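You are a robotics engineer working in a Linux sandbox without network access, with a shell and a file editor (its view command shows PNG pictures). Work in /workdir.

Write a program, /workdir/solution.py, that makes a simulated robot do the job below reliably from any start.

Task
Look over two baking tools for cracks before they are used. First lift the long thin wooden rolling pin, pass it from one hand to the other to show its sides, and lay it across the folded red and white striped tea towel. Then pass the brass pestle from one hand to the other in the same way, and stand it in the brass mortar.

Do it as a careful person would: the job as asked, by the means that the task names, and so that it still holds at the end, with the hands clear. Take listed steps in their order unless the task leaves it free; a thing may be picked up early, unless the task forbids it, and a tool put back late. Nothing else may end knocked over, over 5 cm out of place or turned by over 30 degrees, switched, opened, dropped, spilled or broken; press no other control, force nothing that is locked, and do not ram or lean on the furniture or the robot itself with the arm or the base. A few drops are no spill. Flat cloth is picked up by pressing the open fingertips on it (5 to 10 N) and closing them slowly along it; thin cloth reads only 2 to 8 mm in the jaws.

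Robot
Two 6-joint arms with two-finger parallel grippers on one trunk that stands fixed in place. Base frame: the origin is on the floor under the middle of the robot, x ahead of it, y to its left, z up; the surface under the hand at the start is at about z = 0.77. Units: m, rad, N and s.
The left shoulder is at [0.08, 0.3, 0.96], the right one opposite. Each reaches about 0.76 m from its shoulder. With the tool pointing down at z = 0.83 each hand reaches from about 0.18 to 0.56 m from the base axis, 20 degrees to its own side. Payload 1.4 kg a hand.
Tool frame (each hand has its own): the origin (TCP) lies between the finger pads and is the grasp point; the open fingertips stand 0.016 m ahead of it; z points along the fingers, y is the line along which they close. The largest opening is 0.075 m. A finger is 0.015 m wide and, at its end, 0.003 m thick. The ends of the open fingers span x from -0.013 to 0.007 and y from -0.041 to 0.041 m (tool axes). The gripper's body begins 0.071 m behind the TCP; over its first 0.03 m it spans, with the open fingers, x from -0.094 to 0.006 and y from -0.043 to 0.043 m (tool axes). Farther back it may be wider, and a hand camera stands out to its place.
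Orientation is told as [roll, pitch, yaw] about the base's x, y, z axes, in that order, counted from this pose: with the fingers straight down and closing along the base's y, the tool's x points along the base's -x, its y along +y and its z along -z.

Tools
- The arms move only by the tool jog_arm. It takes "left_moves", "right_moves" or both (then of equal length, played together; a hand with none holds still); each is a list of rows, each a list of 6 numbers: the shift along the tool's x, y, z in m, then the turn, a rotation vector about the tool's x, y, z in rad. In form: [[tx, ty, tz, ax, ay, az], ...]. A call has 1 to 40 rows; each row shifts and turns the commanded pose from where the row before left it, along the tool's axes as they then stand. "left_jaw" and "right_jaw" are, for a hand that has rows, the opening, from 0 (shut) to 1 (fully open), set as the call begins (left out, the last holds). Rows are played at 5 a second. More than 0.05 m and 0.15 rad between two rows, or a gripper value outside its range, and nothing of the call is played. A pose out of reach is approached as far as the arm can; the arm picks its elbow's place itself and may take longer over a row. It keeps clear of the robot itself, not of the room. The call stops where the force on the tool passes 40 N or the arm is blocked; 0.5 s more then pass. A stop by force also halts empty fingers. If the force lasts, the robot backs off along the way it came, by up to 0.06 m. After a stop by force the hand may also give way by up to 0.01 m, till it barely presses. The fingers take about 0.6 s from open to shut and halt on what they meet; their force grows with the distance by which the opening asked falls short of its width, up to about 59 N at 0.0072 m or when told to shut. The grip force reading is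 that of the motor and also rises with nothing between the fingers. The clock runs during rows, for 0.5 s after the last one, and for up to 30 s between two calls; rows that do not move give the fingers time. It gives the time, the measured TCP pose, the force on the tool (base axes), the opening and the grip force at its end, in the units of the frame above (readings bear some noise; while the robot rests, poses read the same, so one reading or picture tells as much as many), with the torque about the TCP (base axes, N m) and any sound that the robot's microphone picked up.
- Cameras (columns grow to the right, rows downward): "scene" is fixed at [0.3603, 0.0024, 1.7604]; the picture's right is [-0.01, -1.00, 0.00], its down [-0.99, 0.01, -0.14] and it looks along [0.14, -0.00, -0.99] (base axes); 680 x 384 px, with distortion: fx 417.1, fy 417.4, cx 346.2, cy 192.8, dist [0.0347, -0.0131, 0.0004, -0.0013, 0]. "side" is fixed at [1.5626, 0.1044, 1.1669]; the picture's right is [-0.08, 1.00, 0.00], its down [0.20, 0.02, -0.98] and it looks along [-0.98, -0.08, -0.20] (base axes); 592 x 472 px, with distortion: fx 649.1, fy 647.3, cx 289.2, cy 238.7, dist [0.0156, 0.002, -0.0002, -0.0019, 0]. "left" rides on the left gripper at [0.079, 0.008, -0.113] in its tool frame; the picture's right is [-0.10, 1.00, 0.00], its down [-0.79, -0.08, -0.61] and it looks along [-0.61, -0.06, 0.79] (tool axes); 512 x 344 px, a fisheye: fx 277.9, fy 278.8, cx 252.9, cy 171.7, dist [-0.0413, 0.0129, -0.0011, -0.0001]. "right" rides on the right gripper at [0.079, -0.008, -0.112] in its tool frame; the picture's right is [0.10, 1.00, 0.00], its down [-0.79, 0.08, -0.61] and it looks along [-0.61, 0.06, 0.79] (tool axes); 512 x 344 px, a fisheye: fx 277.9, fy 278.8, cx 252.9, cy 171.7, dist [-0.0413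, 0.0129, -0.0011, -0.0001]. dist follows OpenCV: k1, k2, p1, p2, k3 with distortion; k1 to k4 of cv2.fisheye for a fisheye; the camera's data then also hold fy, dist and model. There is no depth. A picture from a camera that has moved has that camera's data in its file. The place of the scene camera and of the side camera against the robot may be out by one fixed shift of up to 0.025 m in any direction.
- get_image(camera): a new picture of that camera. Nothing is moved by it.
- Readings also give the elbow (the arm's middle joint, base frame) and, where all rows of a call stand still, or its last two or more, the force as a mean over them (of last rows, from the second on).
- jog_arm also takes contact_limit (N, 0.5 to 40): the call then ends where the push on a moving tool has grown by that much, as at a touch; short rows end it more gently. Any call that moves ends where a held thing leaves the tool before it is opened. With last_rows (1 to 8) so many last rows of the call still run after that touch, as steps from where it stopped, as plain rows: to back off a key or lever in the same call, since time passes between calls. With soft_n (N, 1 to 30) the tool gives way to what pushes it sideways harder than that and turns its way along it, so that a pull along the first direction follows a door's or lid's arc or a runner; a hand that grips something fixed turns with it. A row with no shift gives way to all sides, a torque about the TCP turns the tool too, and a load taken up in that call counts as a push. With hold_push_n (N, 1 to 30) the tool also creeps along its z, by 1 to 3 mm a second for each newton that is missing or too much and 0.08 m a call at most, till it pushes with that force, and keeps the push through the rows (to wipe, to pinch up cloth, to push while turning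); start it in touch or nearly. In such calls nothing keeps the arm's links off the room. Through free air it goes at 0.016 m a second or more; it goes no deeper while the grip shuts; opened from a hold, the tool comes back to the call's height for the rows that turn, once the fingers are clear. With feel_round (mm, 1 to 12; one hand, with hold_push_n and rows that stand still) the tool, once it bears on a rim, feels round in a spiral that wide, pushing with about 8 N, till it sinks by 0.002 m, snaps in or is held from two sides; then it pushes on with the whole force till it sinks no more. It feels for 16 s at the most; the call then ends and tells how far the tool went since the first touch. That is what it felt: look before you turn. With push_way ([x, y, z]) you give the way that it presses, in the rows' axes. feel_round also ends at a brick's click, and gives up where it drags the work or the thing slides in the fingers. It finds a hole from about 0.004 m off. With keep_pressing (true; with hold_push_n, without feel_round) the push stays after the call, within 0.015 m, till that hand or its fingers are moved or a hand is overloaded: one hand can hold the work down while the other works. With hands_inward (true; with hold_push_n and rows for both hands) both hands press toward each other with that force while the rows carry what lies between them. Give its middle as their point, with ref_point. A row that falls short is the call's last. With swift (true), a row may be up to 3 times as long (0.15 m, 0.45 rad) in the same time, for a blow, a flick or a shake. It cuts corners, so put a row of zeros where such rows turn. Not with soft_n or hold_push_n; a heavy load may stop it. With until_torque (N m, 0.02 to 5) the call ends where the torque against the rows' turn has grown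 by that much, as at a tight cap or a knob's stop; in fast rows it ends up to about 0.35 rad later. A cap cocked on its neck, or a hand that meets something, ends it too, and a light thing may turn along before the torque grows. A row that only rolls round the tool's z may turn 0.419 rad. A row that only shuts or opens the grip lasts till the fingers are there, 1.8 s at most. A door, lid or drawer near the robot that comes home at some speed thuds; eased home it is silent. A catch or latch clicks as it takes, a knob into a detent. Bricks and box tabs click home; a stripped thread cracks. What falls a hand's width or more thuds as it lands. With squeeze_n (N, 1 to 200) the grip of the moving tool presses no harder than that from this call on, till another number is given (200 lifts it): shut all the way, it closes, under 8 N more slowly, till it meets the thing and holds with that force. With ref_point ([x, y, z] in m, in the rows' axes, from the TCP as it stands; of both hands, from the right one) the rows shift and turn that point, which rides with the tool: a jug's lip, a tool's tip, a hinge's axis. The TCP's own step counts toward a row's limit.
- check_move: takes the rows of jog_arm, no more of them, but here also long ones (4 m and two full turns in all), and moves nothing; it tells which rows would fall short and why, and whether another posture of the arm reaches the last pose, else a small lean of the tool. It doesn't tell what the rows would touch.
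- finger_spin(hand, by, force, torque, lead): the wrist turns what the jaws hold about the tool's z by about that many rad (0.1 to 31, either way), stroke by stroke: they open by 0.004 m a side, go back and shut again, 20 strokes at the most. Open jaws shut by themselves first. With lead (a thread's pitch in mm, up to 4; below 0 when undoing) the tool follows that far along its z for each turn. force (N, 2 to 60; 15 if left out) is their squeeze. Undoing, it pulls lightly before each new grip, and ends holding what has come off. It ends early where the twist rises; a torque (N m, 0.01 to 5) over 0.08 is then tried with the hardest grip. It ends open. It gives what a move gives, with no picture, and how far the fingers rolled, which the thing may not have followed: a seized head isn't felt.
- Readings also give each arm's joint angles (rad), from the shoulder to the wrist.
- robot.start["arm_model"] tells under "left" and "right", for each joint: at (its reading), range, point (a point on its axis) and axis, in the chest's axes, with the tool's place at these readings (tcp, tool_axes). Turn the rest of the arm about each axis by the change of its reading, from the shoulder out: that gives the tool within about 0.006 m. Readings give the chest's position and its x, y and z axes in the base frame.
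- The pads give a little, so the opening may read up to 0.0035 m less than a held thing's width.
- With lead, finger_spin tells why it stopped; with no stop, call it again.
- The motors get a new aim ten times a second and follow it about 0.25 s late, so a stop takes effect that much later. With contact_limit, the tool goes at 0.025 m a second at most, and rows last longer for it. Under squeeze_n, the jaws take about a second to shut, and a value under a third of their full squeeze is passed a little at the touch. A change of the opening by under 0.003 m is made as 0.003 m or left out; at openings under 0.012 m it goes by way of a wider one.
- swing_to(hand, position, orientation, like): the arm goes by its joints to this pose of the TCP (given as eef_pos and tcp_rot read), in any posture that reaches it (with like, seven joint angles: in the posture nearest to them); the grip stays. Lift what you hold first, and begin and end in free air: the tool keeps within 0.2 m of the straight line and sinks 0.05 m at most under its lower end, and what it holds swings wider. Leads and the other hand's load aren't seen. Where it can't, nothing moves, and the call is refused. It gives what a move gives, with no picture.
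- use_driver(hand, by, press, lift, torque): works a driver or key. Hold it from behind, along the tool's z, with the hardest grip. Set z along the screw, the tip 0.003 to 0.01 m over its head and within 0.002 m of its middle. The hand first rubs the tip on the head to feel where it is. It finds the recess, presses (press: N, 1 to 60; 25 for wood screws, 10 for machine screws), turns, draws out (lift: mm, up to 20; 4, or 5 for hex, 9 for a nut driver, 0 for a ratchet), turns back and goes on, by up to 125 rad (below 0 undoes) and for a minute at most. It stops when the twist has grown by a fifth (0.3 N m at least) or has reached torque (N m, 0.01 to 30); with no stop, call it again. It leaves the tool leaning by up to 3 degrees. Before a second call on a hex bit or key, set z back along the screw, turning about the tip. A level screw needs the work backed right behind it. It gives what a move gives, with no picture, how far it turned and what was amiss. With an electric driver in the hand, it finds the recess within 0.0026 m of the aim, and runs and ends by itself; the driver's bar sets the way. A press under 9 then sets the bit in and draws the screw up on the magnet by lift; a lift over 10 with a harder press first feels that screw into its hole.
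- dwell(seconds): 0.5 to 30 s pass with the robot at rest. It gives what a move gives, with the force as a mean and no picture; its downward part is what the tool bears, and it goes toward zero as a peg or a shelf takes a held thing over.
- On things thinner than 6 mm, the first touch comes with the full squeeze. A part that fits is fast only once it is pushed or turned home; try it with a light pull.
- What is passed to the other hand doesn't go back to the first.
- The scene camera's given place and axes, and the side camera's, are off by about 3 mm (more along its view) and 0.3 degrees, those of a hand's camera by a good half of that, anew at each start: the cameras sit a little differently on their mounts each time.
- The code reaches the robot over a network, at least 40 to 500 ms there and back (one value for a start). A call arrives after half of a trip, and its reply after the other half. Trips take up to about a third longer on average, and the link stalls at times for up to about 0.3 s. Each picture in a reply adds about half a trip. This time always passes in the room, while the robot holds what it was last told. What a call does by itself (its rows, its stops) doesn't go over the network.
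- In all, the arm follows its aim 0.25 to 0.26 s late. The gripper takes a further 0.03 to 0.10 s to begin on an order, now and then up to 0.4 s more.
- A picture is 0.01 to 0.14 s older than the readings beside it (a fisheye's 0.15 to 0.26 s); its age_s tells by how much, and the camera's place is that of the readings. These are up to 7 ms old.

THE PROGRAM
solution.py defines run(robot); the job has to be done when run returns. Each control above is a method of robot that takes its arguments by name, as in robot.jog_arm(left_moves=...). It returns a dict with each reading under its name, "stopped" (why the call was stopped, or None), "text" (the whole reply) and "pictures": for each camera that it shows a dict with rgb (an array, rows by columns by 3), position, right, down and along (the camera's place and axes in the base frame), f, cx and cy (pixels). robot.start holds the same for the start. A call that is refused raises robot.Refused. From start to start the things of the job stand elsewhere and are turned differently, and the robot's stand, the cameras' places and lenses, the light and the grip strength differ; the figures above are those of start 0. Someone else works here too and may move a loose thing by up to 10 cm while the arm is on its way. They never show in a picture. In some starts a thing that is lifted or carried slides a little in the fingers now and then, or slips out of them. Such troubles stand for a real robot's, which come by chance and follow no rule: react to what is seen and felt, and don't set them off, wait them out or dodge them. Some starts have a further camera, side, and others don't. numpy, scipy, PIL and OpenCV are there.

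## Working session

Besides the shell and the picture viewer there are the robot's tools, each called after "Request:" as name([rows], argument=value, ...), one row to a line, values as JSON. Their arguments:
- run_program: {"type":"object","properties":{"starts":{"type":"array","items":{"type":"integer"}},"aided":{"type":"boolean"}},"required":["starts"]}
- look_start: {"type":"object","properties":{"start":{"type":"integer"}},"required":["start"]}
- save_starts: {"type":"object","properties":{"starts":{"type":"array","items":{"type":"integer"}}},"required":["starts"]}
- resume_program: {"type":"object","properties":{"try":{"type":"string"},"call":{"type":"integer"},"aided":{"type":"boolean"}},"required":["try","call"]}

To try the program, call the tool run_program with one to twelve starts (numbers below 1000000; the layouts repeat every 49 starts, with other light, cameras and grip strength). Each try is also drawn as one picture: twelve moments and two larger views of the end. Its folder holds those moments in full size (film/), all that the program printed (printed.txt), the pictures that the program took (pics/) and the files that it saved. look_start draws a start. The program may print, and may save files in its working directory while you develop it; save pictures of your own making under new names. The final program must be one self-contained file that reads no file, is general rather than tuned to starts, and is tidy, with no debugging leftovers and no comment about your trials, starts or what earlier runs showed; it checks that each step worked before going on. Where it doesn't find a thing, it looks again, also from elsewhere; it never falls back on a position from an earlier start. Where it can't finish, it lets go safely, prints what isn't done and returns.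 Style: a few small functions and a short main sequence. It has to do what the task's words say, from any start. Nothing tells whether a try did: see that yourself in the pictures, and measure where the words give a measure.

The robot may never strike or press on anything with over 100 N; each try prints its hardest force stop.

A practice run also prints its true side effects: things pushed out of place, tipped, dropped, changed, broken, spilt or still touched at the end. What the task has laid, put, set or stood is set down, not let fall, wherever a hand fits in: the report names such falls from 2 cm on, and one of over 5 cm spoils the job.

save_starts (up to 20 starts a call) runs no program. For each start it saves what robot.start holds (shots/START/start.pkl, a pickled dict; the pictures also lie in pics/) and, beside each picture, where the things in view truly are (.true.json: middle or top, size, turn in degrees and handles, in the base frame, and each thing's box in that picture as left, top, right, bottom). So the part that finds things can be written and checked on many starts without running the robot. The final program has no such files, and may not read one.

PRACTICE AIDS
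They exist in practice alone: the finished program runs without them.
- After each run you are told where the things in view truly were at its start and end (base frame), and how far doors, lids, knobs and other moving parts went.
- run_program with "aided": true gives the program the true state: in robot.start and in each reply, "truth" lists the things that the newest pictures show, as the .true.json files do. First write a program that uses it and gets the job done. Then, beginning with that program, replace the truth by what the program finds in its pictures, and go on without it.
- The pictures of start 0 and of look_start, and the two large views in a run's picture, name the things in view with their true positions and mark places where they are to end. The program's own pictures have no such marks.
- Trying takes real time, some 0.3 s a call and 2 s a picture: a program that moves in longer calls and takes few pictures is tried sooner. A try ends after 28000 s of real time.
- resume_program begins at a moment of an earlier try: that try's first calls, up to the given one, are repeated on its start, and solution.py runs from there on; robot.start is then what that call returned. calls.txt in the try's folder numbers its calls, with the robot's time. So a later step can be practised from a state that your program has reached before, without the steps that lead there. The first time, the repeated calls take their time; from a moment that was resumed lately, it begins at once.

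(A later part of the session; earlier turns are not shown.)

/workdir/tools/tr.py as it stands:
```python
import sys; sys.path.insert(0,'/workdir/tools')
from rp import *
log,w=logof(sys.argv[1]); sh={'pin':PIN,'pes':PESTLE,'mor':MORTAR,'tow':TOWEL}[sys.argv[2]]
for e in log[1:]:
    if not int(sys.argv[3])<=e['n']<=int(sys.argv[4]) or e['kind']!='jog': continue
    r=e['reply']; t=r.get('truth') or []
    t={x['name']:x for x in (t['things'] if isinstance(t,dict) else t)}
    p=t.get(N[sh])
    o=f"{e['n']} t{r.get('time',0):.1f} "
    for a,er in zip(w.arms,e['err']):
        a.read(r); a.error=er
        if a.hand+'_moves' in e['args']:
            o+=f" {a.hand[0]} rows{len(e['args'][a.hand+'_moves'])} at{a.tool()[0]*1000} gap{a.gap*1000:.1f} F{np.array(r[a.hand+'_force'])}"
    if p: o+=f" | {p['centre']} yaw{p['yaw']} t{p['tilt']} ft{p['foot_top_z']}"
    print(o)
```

Request:
run_program(starts=[37,152,305,492,547,598,649,700,751,802,853,904], aided=true)

```text
start 37: the program ran to its end; ended at 221 s after 95 calls; force stops 0; side effects: none; picture: runs/014_start37/film.png
truly, at the start (base frame, m): thin rolling pin middle [0.52, 0.019, 0.781], turned -136.0 degrees; folded tea towel middle [0.455, -0.318, 0.778], turned -53.0 degrees; brass pestle middle [0.7, -0.007, 0.784], turned 45.0 degrees; brass mortar middle [0.677, -0.136, 0.808], turned -118.0 degrees; side stand middle [4.015, 1.498, 0.36], turned -45.0 degrees; paste bowl middle [0.566, -0.566, 0.795], turned 45.0 degrees; sponge middle [0.269, -0.622, 0.786]; bean pot middle [0.721, -0.467, 0.8], turned 45.0 degrees; red pepper middle [0.403, -0.677, 0.789], turned 50.0 degrees; red pepper middle [0.437, -0.711, 0.789], turned 47.0 degrees; small steel bowl middle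 [0.82, -0.368, 0.79], turned 45.0 degrees; red pepper middle [0.349, -0.731, 0.789], turned 44.0 degrees; enamel tray middle [0.41, -0.738, 0.78], turned 45.0 degrees
truly, at the end (base frame, m): thin rolling pin middle [0.46, -0.299, 0.797], turned 122.0 degrees; folded tea towel middle [0.455, -0.318, 0.778], turned -54.0 degrees; brass pestle middle [0.674, -0.139, 0.865], turned -24.0 degrees; brass mortar middle [0.677, -0.136, 0.808], turned -118.0 degrees; side stand middle [4.015, 1.498, 0.36], turned -45.0 degrees; sponge middle [0.269, -0.622, 0.786]; red pepper middle [0.403, -0.677, 0.789], turned 50.0 degrees; paste bowl middle [0.566, -0.566, 0.795], turned 45.0 degrees; red pepper middle [0.349, -0.731, 0.789], turned 44.0 degrees; red pepper middle [0.437, -0.711, 0.789], turned 47.0 degrees; enamel tray middle [0.41, -0.738, 0.78], turned 45.0 degrees; red pepper middle [0.385, -0.764, 0.789], turned 44.0 degrees; red pepper middle [0.47, -0.746, 0.789], turned 47.0 degrees
calls 95 time 219.7 cpu 54

start 152: the program ran to its end; ended at 212 s after 89 calls; force stops 0; side effects: none; picture: runs/014_start152/film.png
truly, at the start (base frame, m): thin rolling pin middle [0.501, -0.006, 0.781], turned 45.0 degrees; folded tea towel middle [0.508, -0.219, 0.778], turned 105.0 degrees; brass pestle middle [0.665, 0.028, 0.784], turned 45.0 degrees; brass mortar middle [0.714, -0.165, 0.808], turned 134.0 degrees; side stand middle [3.98, 1.533, 0.36], turned -45.0 degrees; paste bowl middle [0.53, -0.53, 0.795], turned 45.0 degrees; bean pot middle [0.686, -0.431, 0.8], turned 45.0 degrees; sponge middle [0.233, -0.587, 0.786]; red pepper middle [0.368, -0.642, 0.789], turned 50.0 degrees; red pepper middle [0.402, -0.676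, 0.789], turned 47.0 degrees; small steel bowl middle [0.785, -0.332, 0.79], turned 45.0 degrees; red pepper middle [0.314, -0.696, 0.789], turned 44.0 degrees; enamel tray middle [0.375, -0.703, 0.78], turned 45.0 degrees; red pepper middle [0.435, -0.711, 0.789], turned 47.0 degrees; tea spoon middle [0.7, -0.573, 0.772], turned 45.0 degrees; red pepper middle [0.349, -0.728, 0.789], turned 44.0 degrees
truly, at the end (base frame, m): thin rolling pin middle [0.5, -0.203, 0.797], turned 105.0 degrees; folded tea towel middle [0.508, -0.219, 0.778], turned 105.0 degrees; brass pestle middle [0.715, -0.166, 0.865], turned -1.0 degrees; brass mortar middle [0.714, -0.165, 0.808], turned 134.0 degrees; side stand middle [3.98, 1.533, 0.36], turned -45.0 degrees; sponge middle [0.233, -0.587, 0.786]; red pepper middle [0.368, -0.642, 0.789], turned 50.0 degrees; paste bowl middle [0.53, -0.53, 0.795], turned 45.0 degrees; red pepper middle [0.402, -0.676, 0.789], turned 47.0 degrees; red pepper middle [0.314, -0.696, 0.789], turned 44.0 degrees; enamel tray middle [0.375, -0.703, 0.78], turned 45.0 degrees; red pepper middle [0.349, -0.728, 0.789], turned 44.0 degrees; red pepper middle [0.435, -0.711, 0.789], turned 47.0 degrees; red pepper middle [0.383, -0.762, 0.789], turned 39.0 degrees; bean pot middle [0.686, -0.431, 0.8], turned 45.0 degrees
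calls 89 time 210.7 cpu 46

start 305: the program ran to its end; ended at 212 s after 90 calls; force stops 0; side effects: none; picture: runs/014_start305/film.png
truly, at the start (base frame, m): thin rolling pin middle [0.477, 0.059, 0.781], turned 41.0 degrees; folded tea towel middle [0.474, -0.281, 0.778], turned 165.0 degrees; brass pestle middle [0.665, 0.028, 0.784], turned 45.0 degrees; brass mortar middle [0.741, -0.076, 0.808], turned 45.0 degrees; side stand middle [3.98, 1.533, 0.36], turned -45.0 degrees; paste bowl middle [0.53, -0.53, 0.795], turned 45.0 degrees; bean pot middle [0.686, -0.431, 0.8], turned 45.0 degrees; sponge middle [0.233, -0.587, 0.786]; red pepper middle [0.368, -0.642, 0.789], turned 50.0 degrees; red pepper middle [0.402, -0.676, 0.789], turned 47.0 degrees; small steel bowl middle [0.785, -0.332, 0.79], turned 45.0 degrees; red pepper middle [0.314, -0.696, 0.789], turned 44.0 degrees; enamel tray middle [0.375, -0.703, 0.78], turned 45.0 degrees; red pepper middle [0.435, -0.711, 0.789], turned 47.0 degrees; tea spoon middle [0.7, -0.573, 0.772], turned 45.0 degrees; red pepper middle [0.349, -0.728, 0.789], turned 44.0 degrees
truly, at the end (base frame, m): thin rolling pin middle [0.474, -0.28, 0.797], turned 80.0 degrees; folded tea towel middle [0.475, -0.281, 0.778], turned 165.0 degrees; brass pestle middle [0.734, -0.073, 0.865], turned -21.0 degrees; brass mortar middle [0.741, -0.076, 0.808], turned 45.0 degrees; side stand middle [3.98, 1.533, 0.36], turned -45.0 degrees; sponge middle [0.233, -0.587, 0.786]; red pepper middle [0.368, -0.642, 0.789], turned 50.0 degrees; paste bowl middle [0.53, -0.53, 0.795], turned 45.0 degrees; red pepper middle [0.402, -0.676, 0.789], turned 47.0 degrees; red pepper middle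 [0.314, -0.696, 0.789], turned 44.0 degrees; enamel tray middle [0.375, -0.703, 0.78], turned 45.0 degrees; red pepper middle [0.349, -0.728, 0.789], turned 44.0 degrees; red pepper middle [0.435, -0.711, 0.789], turned 47.0 degrees; red pepper middle [0.383, -0.762, 0.789], turned 39.0 degrees; bean pot middle [0.686, -0.431, 0.8], turned 45.0 degrees
calls 90 time 211.0 cpu 47

start 492: the program ran to its end; ended at 205 s after 91 calls; force stops 0; side effects: none; picture: runs/014_start492/film.png
truly, at the start (base frame, m): thin rolling pin middle [0.465, 0.03, 0.781], turned 45.0 degrees; folded tea towel middle [0.549, -0.226, 0.778], turned 108.0 degrees; brass pestle middle [0.63, 0.063, 0.784], turned 45.0 degrees; brass mortar middle [0.705, -0.041, 0.808], turned 45.0 degrees; side stand middle [3.944, 1.568, 0.36], turned -45.0 degrees; paste bowl middle [0.495, -0.495, 0.795], turned 45.0 degrees; bean pot middle [0.651, -0.396, 0.8], turned 45.0 degrees; red pepper middle [0.332, -0.607, 0.789], turned 50.0 degrees; sponge middle [0.198, -0.552, 0.786]; red pepper middle [0.367, -0.64, 0.789], turned 47.0 degrees; small steel bowl middle [0.75, -0.297, 0.79], turned 45.0 degrees; tea spoon middle [0.665, -0.538, 0.772], turned 45.0 degrees; red pepper middle [0.4, -0.675, 0.789], turned 47.0 degrees; enamel tray middle [0.339, -0.668, 0.78], turned 45.0 degrees; red pepper middle [0.279, -0.66, 0.789], turned 44.0 degrees; red pepper middle [0.314, -0.693, 0.789], turned 44.0 degrees
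truly, at the end (base frame, m): thin rolling pin middle [0.548, -0.227, 0.797], turned 9.0 degrees; folded tea towel middle [0.549, -0.226, 0.778], turned 108.0 degrees; brass pestle middle [0.7, -0.035, 0.865], turned -49.0 degrees; brass mortar middle [0.705, -0.041, 0.808], turned 45.0 degrees; side stand middle [3.944, 1.568, 0.36], turned -45.0 degrees; sponge middle [0.198, -0.552, 0.786]; red pepper middle [0.332, -0.607, 0.789], turned 50.0 degrees; paste bowl middle [0.495, -0.495, 0.795], turned 45.0 degrees; red pepper middle [0.367, -0.64, 0.789], turned 47.0 degrees; red pepper middle [0.279, -0.66, 0.789], turned 44.0 degrees; enamel tray middle [0.339, -0.668, 0.78], turned 45.0 degrees; red pepper middle [0.4, -0.675, 0.789], turned 47.0 degrees; red pepper middle [0.314, -0.693, 0.789], turned 44.0 degrees; red pepper middle [0.348, -0.727, 0.789], turned 39.0 degrees; bean pot middle [0.651, -0.396, 0.8], turned 45.0 degrees; tea spoon middle [0.665, -0.538, 0.772], turned 45.0 degrees
calls 91 time 204.5 cpu 51

start 547: the program ran to its end; ended at 335 s after 147 calls; force stops 0; side effects: none; picture: runs/014_start547/film.png
truly, at the start (base frame, m): thin rolling pin middle [0.409, 0.042, 0.781], turned 50.0 degrees; folded tea towel middle [0.501, -0.246, 0.778], turned 53.0 degrees; brass pestle middle [0.594, 0.028, 0.784], turned 45.0 degrees; brass mortar middle [0.67, -0.076, 0.808], turned 45.0 degrees; side stand middle [3.909, 1.533, 0.36], turned -45.0 degrees; paste bowl middle [0.46, -0.53, 0.795], turned 45.0 degrees; bean pot middle [0.615, -0.431, 0.8], turned 45.0 degrees; small steel bowl middle [0.714, -0.332, 0.79], turned 45.0 degrees; red pepper middle [0.297, -0.642, 0.789], turned 50.0 degrees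; tea spoon middle [0.629, -0.573, 0.772], turned 45.0 degrees; sponge middle [0.163, -0.587, 0.786]; red pepper middle [0.331, -0.676, 0.789], turned 47.0 degrees; garlic clove middle [0.736, -0.111, 0.777], turned 125.0 degrees; red pepper middle [0.364, -0.711, 0.789], turned 47.0 degrees; enamel tray middle [0.304, -0.703, 0.78], turned 45.0 degrees; garlic clove middle [0.76, -0.086, 0.777], turned 145.0 degrees
truly, at the end (base frame, m): thin rolling pin middle [0.497, -0.246, 0.797], turned -38.0 degrees; folded tea towel middle [0.5, -0.248, 0.778], turned 54.0 degrees; brass pestle middle [0.667, -0.077, 0.865], turned -33.0 degrees; brass mortar middle [0.67, -0.076, 0.808], turned 45.0 degrees; side stand middle [3.909, 1.533, 0.36], turned -45.0 degrees; paste bowl middle [0.46, -0.53, 0.795], turned 45.0 degrees; sponge middle [0.163, -0.587, 0.786]; red pepper middle [0.297, -0.642, 0.789], turned 50.0 degrees; red pepper middle [0.331, -0.676, 0.789], turned 47.0 degrees; red pepper middle [0.243, -0.696, 0.789], turned 44.0 degrees; enamel tray middle [0.304, -0.703, 0.78], turned 45.0 degrees; bean pot middle [0.615, -0.431, 0.8], turned 45.0 degrees; red pepper middle [0.364, -0.711, 0.789], turned 47.0 degrees; red pepper middle [0.278, -0.728, 0.789], turned 44.0 degrees; red pepper middle [0.313, -0.762, 0.789], turned 39.0 degrees; tea spoon middle [0.629, -0.573, 0.772], turned 45.0 degrees
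[16] Trouble: the rolling pin slipped out of the left hand
[60] Trouble: the place is out of the right hand's reach
calls 147 time 333.6 cpu 90

start 598: the program ran to its end; ended at 213 s after 88 calls; force stops 0; side effects: none; picture: runs/014_start598/film.png
truly, at the start (base frame, m): thin rolling pin middle [0.515, 0.04, 0.781], turned 44.0 degrees; folded tea towel middle [0.464, -0.266, 0.778], turned -169.0 degrees; brass pestle middle [0.665, 0.028, 0.784], turned 45.0 degrees; brass mortar middle [0.653, -0.128, 0.808], turned -15.0 degrees; side stand middle [3.98, 1.533, 0.36], turned -45.0 degrees; paste bowl middle [0.53, -0.53, 0.795], turned 45.0 degrees; bean pot middle [0.686, -0.431, 0.8], turned 45.0 degrees; sponge middle [0.233, -0.587, 0.786]; red pepper middle [0.368, -0.642, 0.789], turned 50.0 degrees; red pepper middle [0.402, -0.676, 0.789], turned 47.0 degrees; small steel bowl middle [0.785, -0.332, 0.79], turned 45.0 degrees; enamel tray middle [0.375, -0.703, 0.78], turned 45.0 degrees; red pepper middle [0.435, -0.711, 0.789], turned 47.0 degrees; tea spoon middle [0.7, -0.573, 0.772], turned 45.0 degrees
truly, at the end (base frame, m): thin rolling pin middle [0.463, -0.265, 0.797], turned 92.0 degrees; folded tea towel middle [0.464, -0.266, 0.778], turned -169.0 degrees; brass pestle middle [0.652, -0.126, 0.865], turned -63.0 degrees; brass mortar middle [0.653, -0.128, 0.808], turned -15.0 degrees; side stand middle [3.98, 1.533, 0.36], turned -45.0 degrees; sponge middle [0.233, -0.587, 0.786]; red pepper middle [0.368, -0.642, 0.789], turned 50.0 degrees; paste bowl middle [0.53, -0.53, 0.795], turned 45.0 degrees; red pepper middle [0.402, -0.676, 0.789], turned 47.0 degrees; red pepper middle [0.314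, -0.696, 0.789], turned 44.0 degrees; enamel tray middle [0.375, -0.703, 0.78], turned 45.0 degrees; red pepper middle [0.349, -0.728, 0.789], turned 44.0 degrees; red pepper middle [0.435, -0.711, 0.789], turned 47.0 degrees; red pepper middle [0.383, -0.762, 0.789], turned 39.0 degrees; bean pot middle [0.686, -0.431, 0.8], turned 45.0 degrees
calls 88 time 211.5 cpu 52

start 649: the program ran to its end; ended at 226 s after 87 calls; force stops 0; side effects: none; picture: runs/014_start649/film.png
truly, at the start (base frame, m): thin rolling pin middle [0.421, 0.071, 0.781], turned -142.0 degrees; folded tea towel middle [0.458, -0.202, 0.778], turned 49.0 degrees; brass pestle middle [0.594, 0.028, 0.784], turned 45.0 degrees; brass mortar middle [0.666, -0.173, 0.808], turned -98.0 degrees; side stand middle [3.909, 1.533, 0.36], turned -45.0 degrees; paste bowl middle [0.46, -0.53, 0.795], turned 45.0 degrees; bean pot middle [0.615, -0.431, 0.8], turned 45.0 degrees; small steel bowl middle [0.714, -0.332, 0.79], turned 45.0 degrees; red pepper middle [0.297, -0.642, 0.789], turned 50.0 degrees; tea spoon middle [0.629, -0.573, 0.772], turned 45.0 degrees; sponge middle [0.163, -0.587, 0.786]; red pepper middle [0.331, -0.676, 0.789], turned 47.0 degrees; garlic clove middle [0.736, -0.111, 0.777], turned 125.0 degrees; red pepper middle [0.364, -0.711, 0.789], turned 47.0 degrees; enamel tray middle [0.304, -0.703, 0.78], turned 45.0 degrees; red pepper middle [0.243, -0.696, 0.789], turned 44.0 degrees
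truly, at the end (base frame, m): thin rolling pin middle [0.455, -0.199, 0.797], turned 135.0 degrees; folded tea towel middle [0.458, -0.202, 0.778], turned 49.0 degrees; brass pestle middle [0.667, -0.173, 0.865], turned -55.0 degrees; brass mortar middle [0.666, -0.173, 0.808], turned -98.0 degrees; side stand middle [3.909, 1.533, 0.36], turned -45.0 degrees; paste bowl middle [0.46, -0.53, 0.795], turned 45.0 degrees; sponge middle [0.163, -0.587, 0.786]; red pepper middle [0.297, -0.642, 0.789], turned 50.0 degrees; red pepper middle [0.331, -0.676, 0.789], turned 47.0 degrees; red pepper middle [0.243, -0.696, 0.789], turned 44.0 degrees; enamel tray middle [0.304, -0.703, 0.78], turned 45.0 degrees; bean pot middle [0.615, -0.431, 0.8], turned 45.0 degrees; red pepper middle [0.364, -0.711, 0.789], turned 47.0 degrees; red pepper middle [0.278, -0.728, 0.789], turned 44.0 degrees; red pepper middle [0.313, -0.762, 0.789], turned 39.0 degrees; tea spoon middle [0.629, -0.573, 0.772], turned 45.0 degrees
truly, parts that move: coffee mill crank turns from 0 (shut) to 360 (open) degrees: -0 at the start, -0 to -0 on the way, -0 at the end
calls 87 time 224.1 cpu 47

start 700: the program ran to its end; ended at 203 s after 97 calls; force stops 0; side effects: none; picture: runs/014_start700/film.png
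truly, at the start (base frame, m): thin rolling pin middle [0.536, -0.13, 0.781], turned -26.0 degrees; folded tea towel middle [0.671, 0.026, 0.778], turned 34.0 degrees; brass pestle middle [0.432, 0.135, 0.784], turned 135.0 degrees; brass mortar middle [0.536, 0.21, 0.808], turned 135.0 degrees; tea glass middle [0.382, 0.382, 0.813], turned 135.0 degrees; garlic clove middle [0.521, 0.324, 0.777], turned -105.0 degrees; tea glass middle [0.304, 0.431, 0.813], turned 135.0 degrees; garlic clove middle [0.546, 0.3, 0.777], turned -125.0 degrees; garlic clove middle [0.571, 0.276, 0.777], turned -145.0 degrees; juice jug middle [0.53, 0.461, 0.815], turned -165.0 degrees; pomegranate half middle [0.438, 0.566, 0.792], turned 135.0 degrees; tea saucer middle [0.219, 0.516, 0.778], turned 169.0 degrees; ground coffee pot middle [0.693, 0.382, 0.795], turned -45.0 degrees; pomegranate half middle [0.368, 0.615, 0.792], turned 135.0 degrees; pomegranate half middle [0.509, 0.622, 0.792], turned 135.0 degrees; pomegranate half middle [0.435, 0.668, 0.792], turned 135.0 degrees
truly, at the end (base frame, m): thin rolling pin middle [0.663, 0.021, 0.797], turned -139.0 degrees; folded tea towel middle [0.671, 0.026, 0.778], turned 34.0 degrees; brass pestle middle [0.531, 0.207, 0.865], turned 57.0 degrees; brass mortar middle [0.536, 0.21, 0.808], turned 135.0 degrees; tea glass middle [0.304, 0.431, 0.813], turned 135.0 degrees; tea glass middle [0.382, 0.382, 0.813], turned 135.0 degrees; tea saucer middle [0.219, 0.516, 0.778], turned 169.0 degrees; pomegranate half middle [0.438, 0.566, 0.792], turned 135.0 degrees; pomegranate half middle [0.368, 0.615, 0.792], turned 135.0 degrees; juice jug middle [0.53, 0.461, 0.815], turned -165.0 degrees; garlic clove middle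 [0.521, 0.324, 0.777], turned -105.0 degrees; coffee cup middle [0.118, 0.591, 0.796], turned -165.0 degrees; garlic clove middle [0.546, 0.3, 0.777], turned -125.0 degrees; walnut middle [0.247, 0.686, 0.785], turned -150.0 degrees; pomegranate half middle [0.435, 0.668, 0.792], turned 135.0 degrees; pomegranate half middle [0.509, 0.622, 0.792], turned 135.0 degrees
calls 97 time 202.4 cpu 52

start 751: the program ran to its end; ended at 214 s after 86 calls; force stops 0; side effects: none; picture: runs/014_start751/film.png
truly, at the start (base frame, m): thin rolling pin middle [0.419, 0.02, 0.781], turned -135.0 degrees; folded tea towel middle [0.477, -0.207, 0.778], turned -128.0 degrees; brass pestle middle [0.665, 0.028, 0.784], turned 45.0 degrees; brass mortar middle [0.711, -0.17, 0.808], turned 172.0 degrees; side stand middle [3.98, 1.533, 0.36], turned -45.0 degrees; paste bowl middle [0.53, -0.53, 0.795], turned 45.0 degrees; bean pot middle [0.686, -0.431, 0.8], turned 45.0 degrees; sponge middle [0.233, -0.587, 0.786]; red pepper middle [0.368, -0.642, 0.789], turned 50.0 degrees; red pepper middle [0.402, -0.676, 0.789], turned 47.0 degrees; small steel bowl middle [0.785, -0.332, 0.79], turned 45.0 degrees; enamel tray middle [0.375, -0.703, 0.78], turned 45.0 degrees; red pepper middle [0.435, -0.711, 0.789], turned 47.0 degrees; tea spoon middle [0.7, -0.573, 0.772], turned 45.0 degrees
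truly, at the end (base frame, m): thin rolling pin middle [0.477, -0.201, 0.797], turned -38.0 degrees; folded tea towel middle [0.477, -0.207, 0.778], turned -128.0 degrees; brass pestle middle [0.71, -0.169, 0.865], turned -40.0 degrees; brass mortar middle [0.711, -0.17, 0.808], turned 172.0 degrees; side stand middle [3.98, 1.533, 0.36], turned -45.0 degrees; sponge middle [0.233, -0.587, 0.786]; red pepper middle [0.368, -0.642, 0.789], turned 50.0 degrees; paste bowl middle [0.53, -0.53, 0.795], turned 45.0 degrees; red pepper middle [0.402, -0.676, 0.789], turned 47.0 degrees; red pepper middle [0.314, -0.696, 0.789], turned 44.0 degrees; enamel tray middle [0.375, -0.703, 0.78], turned 45.0 degrees; red pepper middle [0.349, -0.728, 0.789], turned 44.0 degrees; red pepper middle [0.435, -0.711, 0.789], turned 47.0 degrees; red pepper middle [0.383, -0.762, 0.789], turned 39.0 degrees; bean pot middle [0.686, -0.431, 0.8], turned 45.0 degrees
calls 86 time 212.0 cpu 51

start 802: the program ran to its end; ended at 297 s after 122 calls; force stops 0; side effects: none; picture: runs/014_start802/film.png
truly, at the start (base frame, m): thin rolling pin middle [0.549, -0.027, 0.781], turned 136.0 degrees; folded tea towel middle [0.45, -0.198, 0.778], turned -178.0 degrees; brass pestle middle [0.7, 0.134, 0.784], turned 45.0 degrees; brass mortar middle [0.65, 0.028, 0.808], turned 179.0 degrees; side stand middle [4.015, 1.639, 0.36], turned -45.0 degrees; paste bowl middle [0.566, -0.424, 0.795], turned 45.0 degrees; sponge middle [0.269, -0.481, 0.786]; red pepper middle [0.403, -0.536, 0.789], turned 50.0 degrees; red pepper middle [0.437, -0.57, 0.789], turned 47.0 degrees; red pepper middle [0.349, -0.59, 0.789], turned 44.0 degrees; enamel tray middle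 [0.41, -0.597, 0.78], turned 45.0 degrees; red pepper middle [0.47, -0.604, 0.789], turned 47.0 degrees; red pepper middle [0.385, -0.622, 0.789], turned 44.0 degrees; bean pot middle [0.721, -0.325, 0.8], turned 45.0 degrees; red pepper middle [0.419, -0.656, 0.789], turned 39.0 degrees; tea spoon middle [0.735, -0.467, 0.772], turned 45.0 degrees
truly, at the end (base frame, m): thin rolling pin middle [0.444, -0.193, 0.797], turned -175.0 degrees; folded tea towel middle [0.45, -0.198, 0.778], turned -178.0 degrees; brass pestle middle [0.649, 0.031, 0.865], turned -22.0 degrees; brass mortar middle [0.65, 0.028, 0.808], turned 179.0 degrees; side stand middle [4.015, 1.639, 0.36], turned -45.0 degrees; sponge middle [0.269, -0.481, 0.786]; red pepper middle [0.403, -0.536, 0.789], turned 50.0 degrees; red pepper middle [0.349, -0.59, 0.789], turned 44.0 degrees; red pepper middle [0.437, -0.57, 0.789], turned 47.0 degrees; enamel tray middle [0.41, -0.597, 0.78], turned 45.0 degrees; red pepper middle [0.385, -0.622, 0.789], turned 44.0 degrees; paste bowl middle [0.566, -0.424, 0.795], turned 45.0 degrees; red pepper middle [0.47, -0.604, 0.789], turned 47.0 degrees; red pepper middle [0.419, -0.656, 0.789], turned 39.0 degrees
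[17] Trouble: the rolling pin slipped out of the left hand
[31] Trouble: the rolling pin slipped out of the left hand
calls 122 time 296.1 cpu 83

start 853: the program ran to its end; ended at 332 s after 143 calls; force stops 0; side effects: none; picture: runs/014_start853/film.png
truly, at the start (base frame, m): thin rolling pin middle [0.471, 0.093, 0.781], turned -141.0 degrees; folded tea towel middle [0.492, -0.228, 0.778], turned 149.0 degrees; brass pestle middle [0.7, 0.134, 0.784], turned 45.0 degrees; brass mortar middle [0.666, 0.016, 0.808], turned 62.0 degrees; side stand middle [4.015, 1.639, 0.36], turned -45.0 degrees; paste bowl middle [0.566, -0.424, 0.795], turned 45.0 degrees; sponge middle [0.269, -0.481, 0.786]; red pepper middle [0.403, -0.536, 0.789], turned 50.0 degrees; red pepper middle [0.437, -0.57, 0.789], turned 47.0 degrees; red pepper middle [0.349, -0.59, 0.789], turned 44.0 degrees; enamel tray middle [0.41, -0.597, 0.78], turned 45.0 degrees; red pepper middle [0.47, -0.604, 0.789], turned 47.0 degrees; red pepper middle [0.385, -0.622, 0.789], turned 44.0 degrees; bean pot middle [0.721, -0.325, 0.8], turned 45.0 degrees; red pepper middle [0.419, -0.656, 0.789], turned 39.0 degrees; tea spoon middle [0.735, -0.467, 0.772], turned 45.0 degrees
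truly, at the end (base frame, m): thin rolling pin middle [0.491, -0.228, 0.797], turned 145.0 degrees; folded tea towel middle [0.492, -0.228, 0.778], turned 149.0 degrees; brass pestle middle [0.665, 0.016, 0.865], turned -27.0 degrees; brass mortar middle [0.666, 0.016, 0.808], turned 62.0 degrees; side stand middle [4.015, 1.639, 0.36], turned -45.0 degrees; sponge middle [0.269, -0.481, 0.786]; red pepper middle [0.403, -0.536, 0.789], turned 50.0 degrees; red pepper middle [0.349, -0.59, 0.789], turned 44.0 degrees; red pepper middle [0.437, -0.57, 0.789], turned 47.0 degrees; enamel tray middle [0.41, -0.597, 0.78], turned 45.0 degrees; red pepper middle [0.385, -0.622, 0.789], turned 44.0 degrees; paste bowl middle [0.566, -0.424, 0.795], turned 45.0 degrees; red pepper middle [0.47, -0.604, 0.789], turned 47.0 degrees; red pepper middle [0.419, -0.656, 0.789], turned 39.0 degrees
[14] Trouble: the rolling pin slipped out of the left hand
[56] Trouble: the place is out of the right hand's reach
calls 143 time 331.5 cpu 91

start 904: the program ran to its end; ended at 202 s after 88 calls; force stops 0; side effects: none; picture: runs/014_start904/film.png
truly, at the start (base frame, m): thin rolling pin middle [0.501, 0.065, 0.781], turned 45.0 degrees; folded tea towel middle [0.496, -0.268, 0.778], turned -40.0 degrees; brass pestle middle [0.665, 0.098, 0.784], turned 45.0 degrees; brass mortar middle [0.725, -0.113, 0.808], turned -80.0 degrees; side stand middle [3.98, 1.604, 0.36], turned -45.0 degrees; paste bowl middle [0.53, -0.46, 0.795], turned 45.0 degrees; red pepper middle [0.368, -0.571, 0.789], turned 50.0 degrees; sponge middle [0.233, -0.516, 0.786]; bean pot middle [0.686, -0.361, 0.8], turned 45.0 degrees; red pepper middle [0.402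, -0.605, 0.789], turned 47.0 degrees; red pepper middle [0.314, -0.625, 0.789], turned 44.0 degrees; enamel tray middle [0.375, -0.632, 0.78], turned 45.0 degrees; red pepper middle [0.435, -0.64, 0.789], turned 47.0 degrees; red pepper middle [0.349, -0.658, 0.789], turned 44.0 degrees; tea spoon middle [0.7, -0.502, 0.772], turned 45.0 degrees; red pepper middle [0.383, -0.692, 0.789], turned 39.0 degrees
truly, at the end (base frame, m): thin rolling pin middle [0.494, -0.27, 0.797], turned 68.0 degrees; folded tea towel middle [0.496, -0.268, 0.778], turned -40.0 degrees; brass pestle middle [0.722, -0.111, 0.865], turned -29.0 degrees; brass mortar middle [0.725, -0.113, 0.808], turned -80.0 degrees; side stand middle [3.98, 1.604, 0.36], turned -45.0 degrees; sponge middle [0.233, -0.516, 0.786]; red pepper middle [0.368, -0.571, 0.789], turned 50.0 degrees; red pepper middle [0.314, -0.625, 0.789], turned 44.0 degrees; red pepper middle [0.402, -0.605, 0.789], turned 47.0 degrees; paste bowl middle [0.53, -0.46, 0.795], turned 45.0 degrees; enamel tray middle [0.375, -0.632, 0.78], turned 45.0 degrees; red pepper middle [0.349, -0.658, 0.789], turned 44.0 degrees; red pepper middle [0.435, -0.64, 0.789], turned 47.0 degrees; red pepper middle [0.383, -0.692, 0.789], turned 39.0 degrees; bean pot middle [0.686, -0.361, 0.8], turned 45.0 degrees
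truly, parts that move: coffee mill crank turns from 0 (shut) to 360 (open) degrees: -0 at the start, -0 to -0 on the way, -0 at the end
calls 88 time 201.2 cpu 48
```

```bash
cd /workdir && export OMP_NUM_THREADS=1 && for s in 802 547 853; do echo == $s; python tools/tr.py 014_start$s pin 10 $([ $s = 802 ] && echo 46 || echo 32) | cut -c1-190; grep "clasp\|!!\|Trouble\|check_grip" runs/014_start$s/dev.txt | cut -c1-200 | head -16; done
```

```text
== 802
11 t30.8  l rows6 at[528.1  -0.1 881.3] gap50.0 F[-2.4  2.4  0.6] | [0.549, -0.027, 0.781] yaw136.0 t0 ft[0.77, 0.792]
12 t33.3  l rows9 at[542.3  -9.5 793.3] gap50.0 F[-6.   4.5  0.7] | [0.549, -0.027, 0.781] yaw136.0 t0 ft[0.77, 0.792]
13 t35.0  l rows5 at[544.9 -11.  791. ] gap50.0 F[-2.3  1.4  1.6] | [0.549, -0.027, 0.781] yaw136.0 t0 ft[0.77, 0.792]
14 t36.7  l rows5 at[543.6  -9.9 786.9] gap50.0 F[0.6 0.1 1.5] | [0.549, -0.027, 0.781] yaw136.0 t0 ft[0.77, 0.792]
15 t38.4  l rows5 at[541.1  -8.5 788.3] gap50.0 F[-0.8  0.  -0.2] | [0.549, -0.027, 0.781] yaw136.0 t0 ft[0.77, 0.792]
16 t40.3  l rows5 at[540.5  -8.9 787.6] gap21.1 F[ 2.5 -0.1  1.1] | [0.548, -0.027, 0.781] yaw136.0 t1 ft[0.77, 0.792]
17 t43.2  l rows13 at[533.6  -2.1 874.5] gap0.0 F[0.5 0.7 0. ] | [0.539, -0.019, 0.781] yaw135.0 t9 ft[0.768, 0.794]
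18 t45.3  l rows5 at[533.6  -2.1 875. ] gap50.3 F[ 0.5 -0.1  0.4] | [0.539, -0.019, 0.781] yaw135.0 t9 ft[0.768, 0.794]
19 t49.6  l rows18 at[302.8 409.5 970. ] gap75.0 F[2.5 0.6 1.1] | [0.539, -0.019, 0.781] yaw135.0 t9 ft[0.768, 0.794]
20 t51.4  r rows5 at[ 302.8 -389.   966.9] gap75.0 F[-1.5  0.5 -1.6] | [0.539, -0.019, 0.781] yaw135.0 t9 ft[0.768, 0.794]
24 t64.0  l rows18 at[520.6   6.9 881.8] gap50.0 F[-2.5  2.9 -0.1] | [0.539, -0.019, 0.781] yaw135.0 t9 ft[0.768, 0.794]
27 t72.0  l rows6 at[518.2   9.6 880.3] gap50.0 F[ 5.7 -3.3  1.8] | [0.539, -0.019, 0.781] yaw135.0 t9 ft[0.768, 0.794]
28 t74.5  l rows9 at[533.2  -0.2 794. ] gap50.0 F[ 1.9 -0.4  1.8] | [0.539, -0.019, 0.781] yaw135.0 t9 ft[0.768, 0.794]
29 t76.2  l rows5 at[529.4   1.1 788.2] gap50.0 F[-7.4  4.7  0. ] | [0.539, -0.019, 0.781] yaw135.0 t9 ft[0.768, 0.794]
30 t78.3  l rows5 at[528.5   2.1 787. ] gap21.1 F[-5.5  3.5 -0.3] | [0.539, -0.019, 0.781] yaw135.0 t9 ft[0.768, 0.794]
31 t81.4  l rows14 at[526.8   5.2 865. ] gap0.0 F[-2.8  1.1 -0.6] | [0.531, -0.014, 0.781] yaw133.0 t9 ft[0.768, 0.794]
32 t83.5  l rows5 at[526.6   5.4 865. ] gap50.0 F[-1.9  1.1 -0.9] | [0.531, -0.014, 0.781] yaw133.0 t9 ft[0.768, 0.794]
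33 t87.8  l rows18 at[304.5 409.8 969.4] gap75.0 F[3.2 0.4 0.6] | [0.531, -0.014, 0.781] yaw133.0 t9 ft[0.768, 0.794]
34 t89.5  r rows5 at[ 303.  -390.   967.9] gap75.0 F[-1.6  1.  -1.2] | [0.531, -0.014, 0.781] yaw133.0 t9 ft[0.768, 0.794]
38 t102.3  l rows18 at[519.3   9.6 881.8] gap50.0 F[ 2.9 -1.   0.6] | [0.531, -0.014, 0.781] yaw133.0 t9 ft[0.768, 0.794]
41 t110.1  l rows6 at[518.1  11.6 882.6] gap50.0 F[-3.2  2.7 -0.6] | [0.531, -0.014, 0.781] yaw133.0 t9 ft[0.768, 0.794]
42 t112.6  l rows9 at[528.6   2.7 793.4] gap50.0 F[-5.9  5.4  0.6] | [0.531, -0.014, 0.781] yaw133.0 t9 ft[0.768, 0.794]
43 t114.3  l rows5 at[530.8  -0.1 792.8] gap50.0 F[-0.8 -0.2  1.8] | [0.531, -0.014, 0.781] yaw133.0 t9 ft[0.768, 0.794]
44 t116.0  l rows5 at[525.8   1.6 787. ] gap50.0 F[-3.9  3.7 -0.4] | [0.531, -0.014, 0.781] yaw133.0 t9 ft[0.768, 0.794]
45 t117.6  l rows5 at[527.2   2.4 787.1] gap50.0 F[0.8 0.4 0.8] | [0.531, -0.014, 0.781] yaw133.0 t9 ft[0.768, 0.794]
46 t119.5  l rows5 at[526.4   2.9 787.8] gap21.1 F[-1.7  1.4  0.8] | [0.531, -0.014, 0.781] yaw132.0 t9 ft[0.768, 0.794]
[ 16  40.3] clasp left gap21.1 st11 ln23.6 w-1 off[2.6 0.  6. ] rol[549 -17 781]h136 s0.0 err[-1.1  1.1  0. ] tilt1
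[ 17  43.2] !!  None
[ 17  43.2] Trouble: the rolling pin slipped out of the left hand
[ 30  78.3] clasp left gap21.1 st10 ln21.6 w-1 off[2.2 0.  5.6] rol[535  -5 781]h134 s-0.0 err[-5.6  5.   0.1] tilt9
[ 31  81.4] !!  None
[ 31  81.4] Trouble: the rolling pin slipped out of the left hand
[ 46 119.5] clasp left gap21.1 st8 ln20.3 w-1 off[2.3 0.  6.3] rol[532  -3 781]h132 s-0.0 err[-1.1  1.8  0.1] tilt9
[ 50 123.1] check_grip left gap21.1 st6 ln20.6 w-1 off[ 2.6 -0.5  6.8] rol[518   6 887]h132 s0.0 err[-1.3  1.7  0.1] tilt9
[ 55 134.3] check_grip left gap20.7 st-12 ln21.0 w1 off[ 3.2 -0.   8.3] rol[ 457 -170  901]h-45 s13.3 err[ 4.3 -1.4  0. ] tilt44
[ 58 143.0] clasp right gap21.1 st116 ln15.2 w1 off[-0.5  0.  -1.8] rol[ 457 -170  902]h-44 s13.5 err[ 3.9 -1.2  1.2] tilt44
[ 66 163.8] check_grip right gap21.1 st119 ln15.5 w1 off[-0.1 -0.3 -0.2] rol[ 444 -186  889]h4 s0.8 err[ 2.8  0.2 -0.6] tilt91
[ 86 214.7] clasp left gap17.9 st-22 ln44.4 w1 off[1.  0.  1.1] pes[700 140 784]h-52 s-0.1 err[ 0.9 -1.6 -1.1] tilt91
[ 90 218.6] check_grip left gap17.7 st-22 ln46.5 w1 off[ 4.2 -2.4  4. ] pes[678 157 885]h-51 s-2.2 err[ 0.8 -0.1 -1.1] tilt92
[ 95 233.0] check_grip left gap17.7 st-21 ln45.5 w1 off[3.8 0.8 3.7] pes[518 -44 897]h-60 s-4.7 err[ 1.2 -1.  -1. ] tilt95
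[100 244.8] clasp right gap19.6 st36 ln-5.5 w1 off[ 0.3  0.  -2.7] pes[518 -44 898]h-61 s-4.7 err[ 2.4 -0.1  0.2] tilt95
[108 265.6] check_grip right gap19.4 st37 ln-8.4 w1 off[ 0.2  0.4 -1.6] pes[646  35 965]h-140 s86.9 err[ 0.8 -2.1  6.1] tilt3
== 547
11 t29.0  l rows5 at[410.9  43.5 880.1] gap50.0 F[-4.7  2.9 -1.6] | [0.409, 0.042, 0.781] yaw50.0 t0 ft[0.77, 0.792]
12 t31.6  l rows10 at[400.8  38.7 788.1] gap50.0 F[0.5 0.2 0.8] | [0.409, 0.042, 0.781] yaw50.0 t0 ft[0.77, 0.792]
13 t33.2  l rows5 at[399.3  36.8 786.7] gap50.0 F[-3.1  3.2  1.4] | [0.409, 0.042, 0.781] yaw50.0 t0 ft[0.77, 0.792]
14 t34.8  l rows5 at[401.2  36.  788.3] gap50.0 F[-1.6  0.9  0.3] | [0.409, 0.042, 0.781] yaw50.0 t0 ft[0.77, 0.792]
15 t36.6  l rows5 at[401.4  36.3 788.3] gap20.7 F[ 2.5 -1.1  1.4] | [0.41, 0.042, 0.781] yaw50.0 t1 ft[0.77, 0.792]
16 t39.2  l rows13 at[403.2  37.1 840.5] gap0.0 F[ 0.3 -0.5  0.6] | [0.408, 0.043, 0.781] yaw50.0 t11 ft[0.768, 0.794]
17 t41.1  l rows5 at[403.2  37.1 840.5] gap49.6 F[ 0.5 -0.6 -0.2] | [0.408, 0.043, 0.781] yaw50.0 t11 ft[0.768, 0.794]
18 t45.5  l rows19 at[287.3 397.7 976.4] gap74.7 F[2.6 1.1 0.9] | [0.408, 0.043, 0.781] yaw50.0 t11 ft[0.768, 0.794]
19 t47.1  r rows5 at[ 286.  -404.1  968.3] gap75.1 F[-1.6  0.9 -1.5] | [0.408, 0.043, 0.781] yaw50.0 t11 ft[0.768, 0.794]
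23 t59.0  l rows19 at[407.2  48.4 880.1] gap49.6 F[-3.2  2.4  0.4] | [0.408, 0.043, 0.781] yaw50.0 t11 ft[0.768, 0.794]
26 t64.2  l rows6 at[410.7  44.7 880.5] gap49.6 F[-4.4  3.  -0.7] | [0.408, 0.043, 0.781] yaw50.0 t11 ft[0.768, 0.794]
27 t66.8  l rows10 at[399.4  38.3 788.8] gap49.6 F[0.4 0.5 2. ] | [0.408, 0.043, 0.781] yaw50.0 t11 ft[0.768, 0.794]
28 t68.6  l rows5 at[399.   38.5 788.9] gap20.7 F[-0.5  0.9  2.2] | [0.407, 0.044, 0.781] yaw50.0 t11 ft[0.768, 0.794]
29 t72.3  l rows14 at[404.3  42.7 898.1] gap20.7 F[-0.8 -0.5 -2.6] | [0.409, 0.046, 0.889] yaw50.0 t11 ft[0.876, 0.902]
[ 15  36.6] clasp left gap20.7 st2 ln17.9 w-1 off[2.1 0.  6.6] rol[400  35 781]h50 s0.0 err[-0.6  1.4  0.4] tilt1
[ 16  39.2] !!  None
[ 16  39.2] Trouble: the rolling pin slipped out of the left hand
[ 28  68.6] clasp left gap20.7 st4 ln17.9 w-1 off[2.5 0.  7.6] rol[396  36 781]h50 s0.1 err[-1.3  0.2 -0.1] tilt11
[ 32  72.3] check_grip left gap20.7 st10 ln23.8 w-1 off[ 7.2 -0.1 16.2] rol[398  35 879]h50 s6.0 err[-1.9 -2.1 -9.8] tilt11
[ 37  81.7] check_grip left gap20.7 st-7 ln17.1 w1 off[ 2.5 -1.1  8.2] rol[ 424 -186  918]h-151 s-3.0 err[-2.4 -1.5  0.8] tilt46
[ 42  93.8] clasp right gap21.1 st114 ln22.5 w-1 off[-0.8  0.  -2. ] rol[ 424 -186  918]h-151 s-3.1 err[-2.4 -0.4  0.8] tilt46
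[ 50 115.7] check_grip right gap21.1 st117 ln35.6 w-1 off[-1.6 -1.5 -2.2] rol[ 458 -235  853]h142 s13.6 err[ 0.7 -0.5  0.2] tilt84
[ 55 127.9] check_grip right gap21.1 st116 ln54.2 w-1 off[-3.8 -2.1 -2.7] rol[ 450 -230  847]h142 s18.6 err[ 0.5 -1.2 -0. ] tilt83
[ 60 139.7] check_grip right gap21.1 st110 ln68.7 w-1 off[-5.5 -1.5 -2.1] rol[ 446 -228  849]h142 s15.5 err[-3.5  2.7  2. ] tilt81
[ 60 139.7] Trouble: the place is out of the right hand's reach
[ 65 149.9] check_grip right gap21.1 st109 ln68.7 w-1 off[-3.6 -1.  -1.4] rol[ 436 -217  914]h142 s16.0 err[-4.6  2.   1.2] tilt81
[ 83 196.6] clasp right gap21.1 st-2 ln18.5 w-1 off[2.2 0.  6.6] rol[ 515 -142  781]h146 s0.0 err[-0.2 -0.2 -0.1] tilt80
[ 87 200.6] check_grip right gap21.1 st-2 ln19.3 w-1 off[ 2.1 -1.5  5.9] rol[ 509 -132  892]h146 s0.9 err[-1.5  0.9 -0.2] tilt80
[ 92 212.6] check_grip right gap21.1 st-2 ln18.5 w-1 off[ 2.2 -0.3  6.4] rol[ 457 -233  880]h142 s-0.6 err[-0.7 -0.2 -0.2] tilt77
[113 263.5] clasp left gap17.8 st-19 ln29.0 w1 off[0.6 0.  1. ] pes[582  16 784]h-52 s-0.3 err[-0.4 -1.1  0.2] tilt91
== 853
11 t28.9  l rows6 at[459.9  97.9 880.4] gap50.0 F[-4.6  2.7 -0.8] | [0.471, 0.093, 0.781] yaw-141.0 t0 ft[0.77, 0.792]
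12 t31.5  l rows10 at[465.8 105.3 789.3] gap50.0 F[-0.4 -1.4  2.3] | [0.471, 0.093, 0.781] yaw-141.0 t0 ft[0.77, 0.792]
13 t33.5  l rows5 at[467.9 104.3 789.3] gap21.0 F[ 3.2 -2.5  2.2] | [0.472, 0.092, 0.781] yaw-141.0 t1 ft[0.77, 0.792]
14 t37.0  l rows14 at[464.1  99.9 883.8] gap0.0 F[ 0.2  0.  -0.3] | [0.472, 0.087, 0.781] yaw-141.0 t5 ft[0.769, 0.793]
15 t39.0  l rows5 at[464.1  99.9 883.8] gap49.8 F[-0.2  0.8 -1.1] | [0.472, 0.087, 0.781] yaw-141.0 t5 ft[0.769, 0.793]
16 t43.8  l rows21 at[293.8 421.3 975.4] gap74.8 F[ 1.8  0.3 -0.3] | [0.472, 0.087, 0.781] yaw-141.0 t5 ft[0.769, 0.793]
17 t45.4  r rows5 at[ 291.3 -382.1  969.9] gap75.0 F[ 2.5 -1.2  0.5] | [0.472, 0.087, 0.781] yaw-141.0 t5 ft[0.769, 0.793]
21 t58.2  l rows21 at[458.7  92.4 879.8] gap49.8 F[-4.9  3.2 -0.9] | [0.472, 0.087, 0.781] yaw-141.0 t5 ft[0.769, 0.793]
24 t62.8  l rows6 at[461.2  91.3 880.5] gap49.8 F[-4.9  3.4  0.2] | [0.472, 0.087, 0.781] yaw-141.0 t5 ft[0.769, 0.793]
25 t65.4  l rows10 at[466.7  98.1 789.2] gap49.8 F[ 1.4 -0.5  1.2] | [0.472, 0.087, 0.781] yaw-141.0 t5 ft[0.769, 0.793]
26 t67.4  l rows5 at[467.5  96.7 789.5] gap21.0 F[-5.2  2.7  2.6] | [0.473, 0.085, 0.781] yaw-141.0 t5 ft[0.769, 0.793]
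27 t71.4  l rows14 at[458.3  90.1 896.3] gap21.0 F[ 1.6  1.  -3.4] | [0.465, 0.079, 0.886] yaw-141.0 t5 ft[0.873, 0.9]
31 t79.9  l rows16 at[ 426.2 -178.7  915.5] gap21.0 F[ 2.8 -2.5  0.6] | [0.437, -0.193, 0.903] yaw-162.0 t41 ft[0.878, 0.928]
32 t82.5  r rows10 at[ 316.  -285.2  941.3] gap50.0 F[-4.   1.9 -1.1] | [0.437, -0.193, 0.903] yaw-162.0 t41 ft[0.878, 0.928]
[ 13  33.5] clasp left gap21.0 st-2 ln17.2 w1 off[2.4 0.  7.6] rol[470 106 781]h39 s-0.0 err[0.3 1.1 0.3] tilt1
[ 14  37.0] !!  None
[ 14  37.0] Trouble: the rolling pin slipped out of the left hand
[ 26  67.4] clasp left gap21.0 st-4 ln16.9 w1 off[2.3 0.  7.7] rol[471  99 781]h39 s-0.0 err[0.6 1.7 0.5] tilt5
[ 30  71.4] check_grip left gap21.0 st8 ln4.3 w1 off[ 1.1 -0.7 15.3] rol[455  87 879]h38 s12.2 err[-6.9 -4.8 -6.9] tilt5
[ 35  82.5] check_grip left gap21.0 st-2 ln17.1 w-1 off[2.6 3.5 8.5] rol[ 427 -181  903]h-162 s3.3 err[-7.2 -0.4  0.1] tilt41
[ 38  91.5] clasp right gap21.2 st116 ln15.0 w-1 off[-0.4  0.  -1.5] rol[ 427 -180  902]h-162 s3.2 err[-7.5  0.2 -0.1] tilt41
[ 46 112.5] check_grip right gap20.8 st124 ln34.8 w-1 off[-3.  -2.5 -4.3] rol[ 475 -201  848]h146 s19.0 err[0.2 0.7 0.4] tilt81
[ 51 123.7] check_grip right gap20.8 st120 ln54.8 w-1 off[-6.3 -2.7 -4.4] rol[ 457 -187  848]h146 s18.6 err[-0.8  1.5  0.8] tilt81
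[ 56 135.7] check_grip right gap20.8 st117 ln64.7 w-1 off[-7.2 -3.3 -3.4] rol[ 465 -196  863]h145 s10.2 err[-3.1  2.4  0.5] tilt80
[ 56 135.7] Trouble: the place is out of the right hand's reach
[ 60 142.5] check_grip right gap20.8 st115 ln64.1 w-1 off[-7.1 -3.7 -3.4] rol[ 464 -195  865]h145 s9.6 err[-4.6  3.9  2.9] tilt80
[ 78 193.2] clasp right gap21.0 st1 ln16.9 w-1 off[2.3 0.  7.7] rol[516 -91 782]h152 s0.1 err[-0.1  2.8  1.2] tilt79
[ 82 197.1] check_grip right gap21.0 st2 ln17.0 w-1 off[ 2.4 -2.9  7.8] rol[508 -87 891]h152 s0.2 err[-1.9  1.3  1.7] tilt79
[ 87 206.9] check_grip right gap21.0 st2 ln16.9 w-1 off[ 2.7 -1.4  8.9] rol[ 471 -192  881]h145 s0.3 err[-2.   2.2  0.3] tilt77
[108 255.5] clasp left gap17.6 st-24 ln47.1 w1 off[3.3 0.  3. ] pes[697 147 785]h-52 s-0.2 err[-0.   1.3  0.6] tilt91
```

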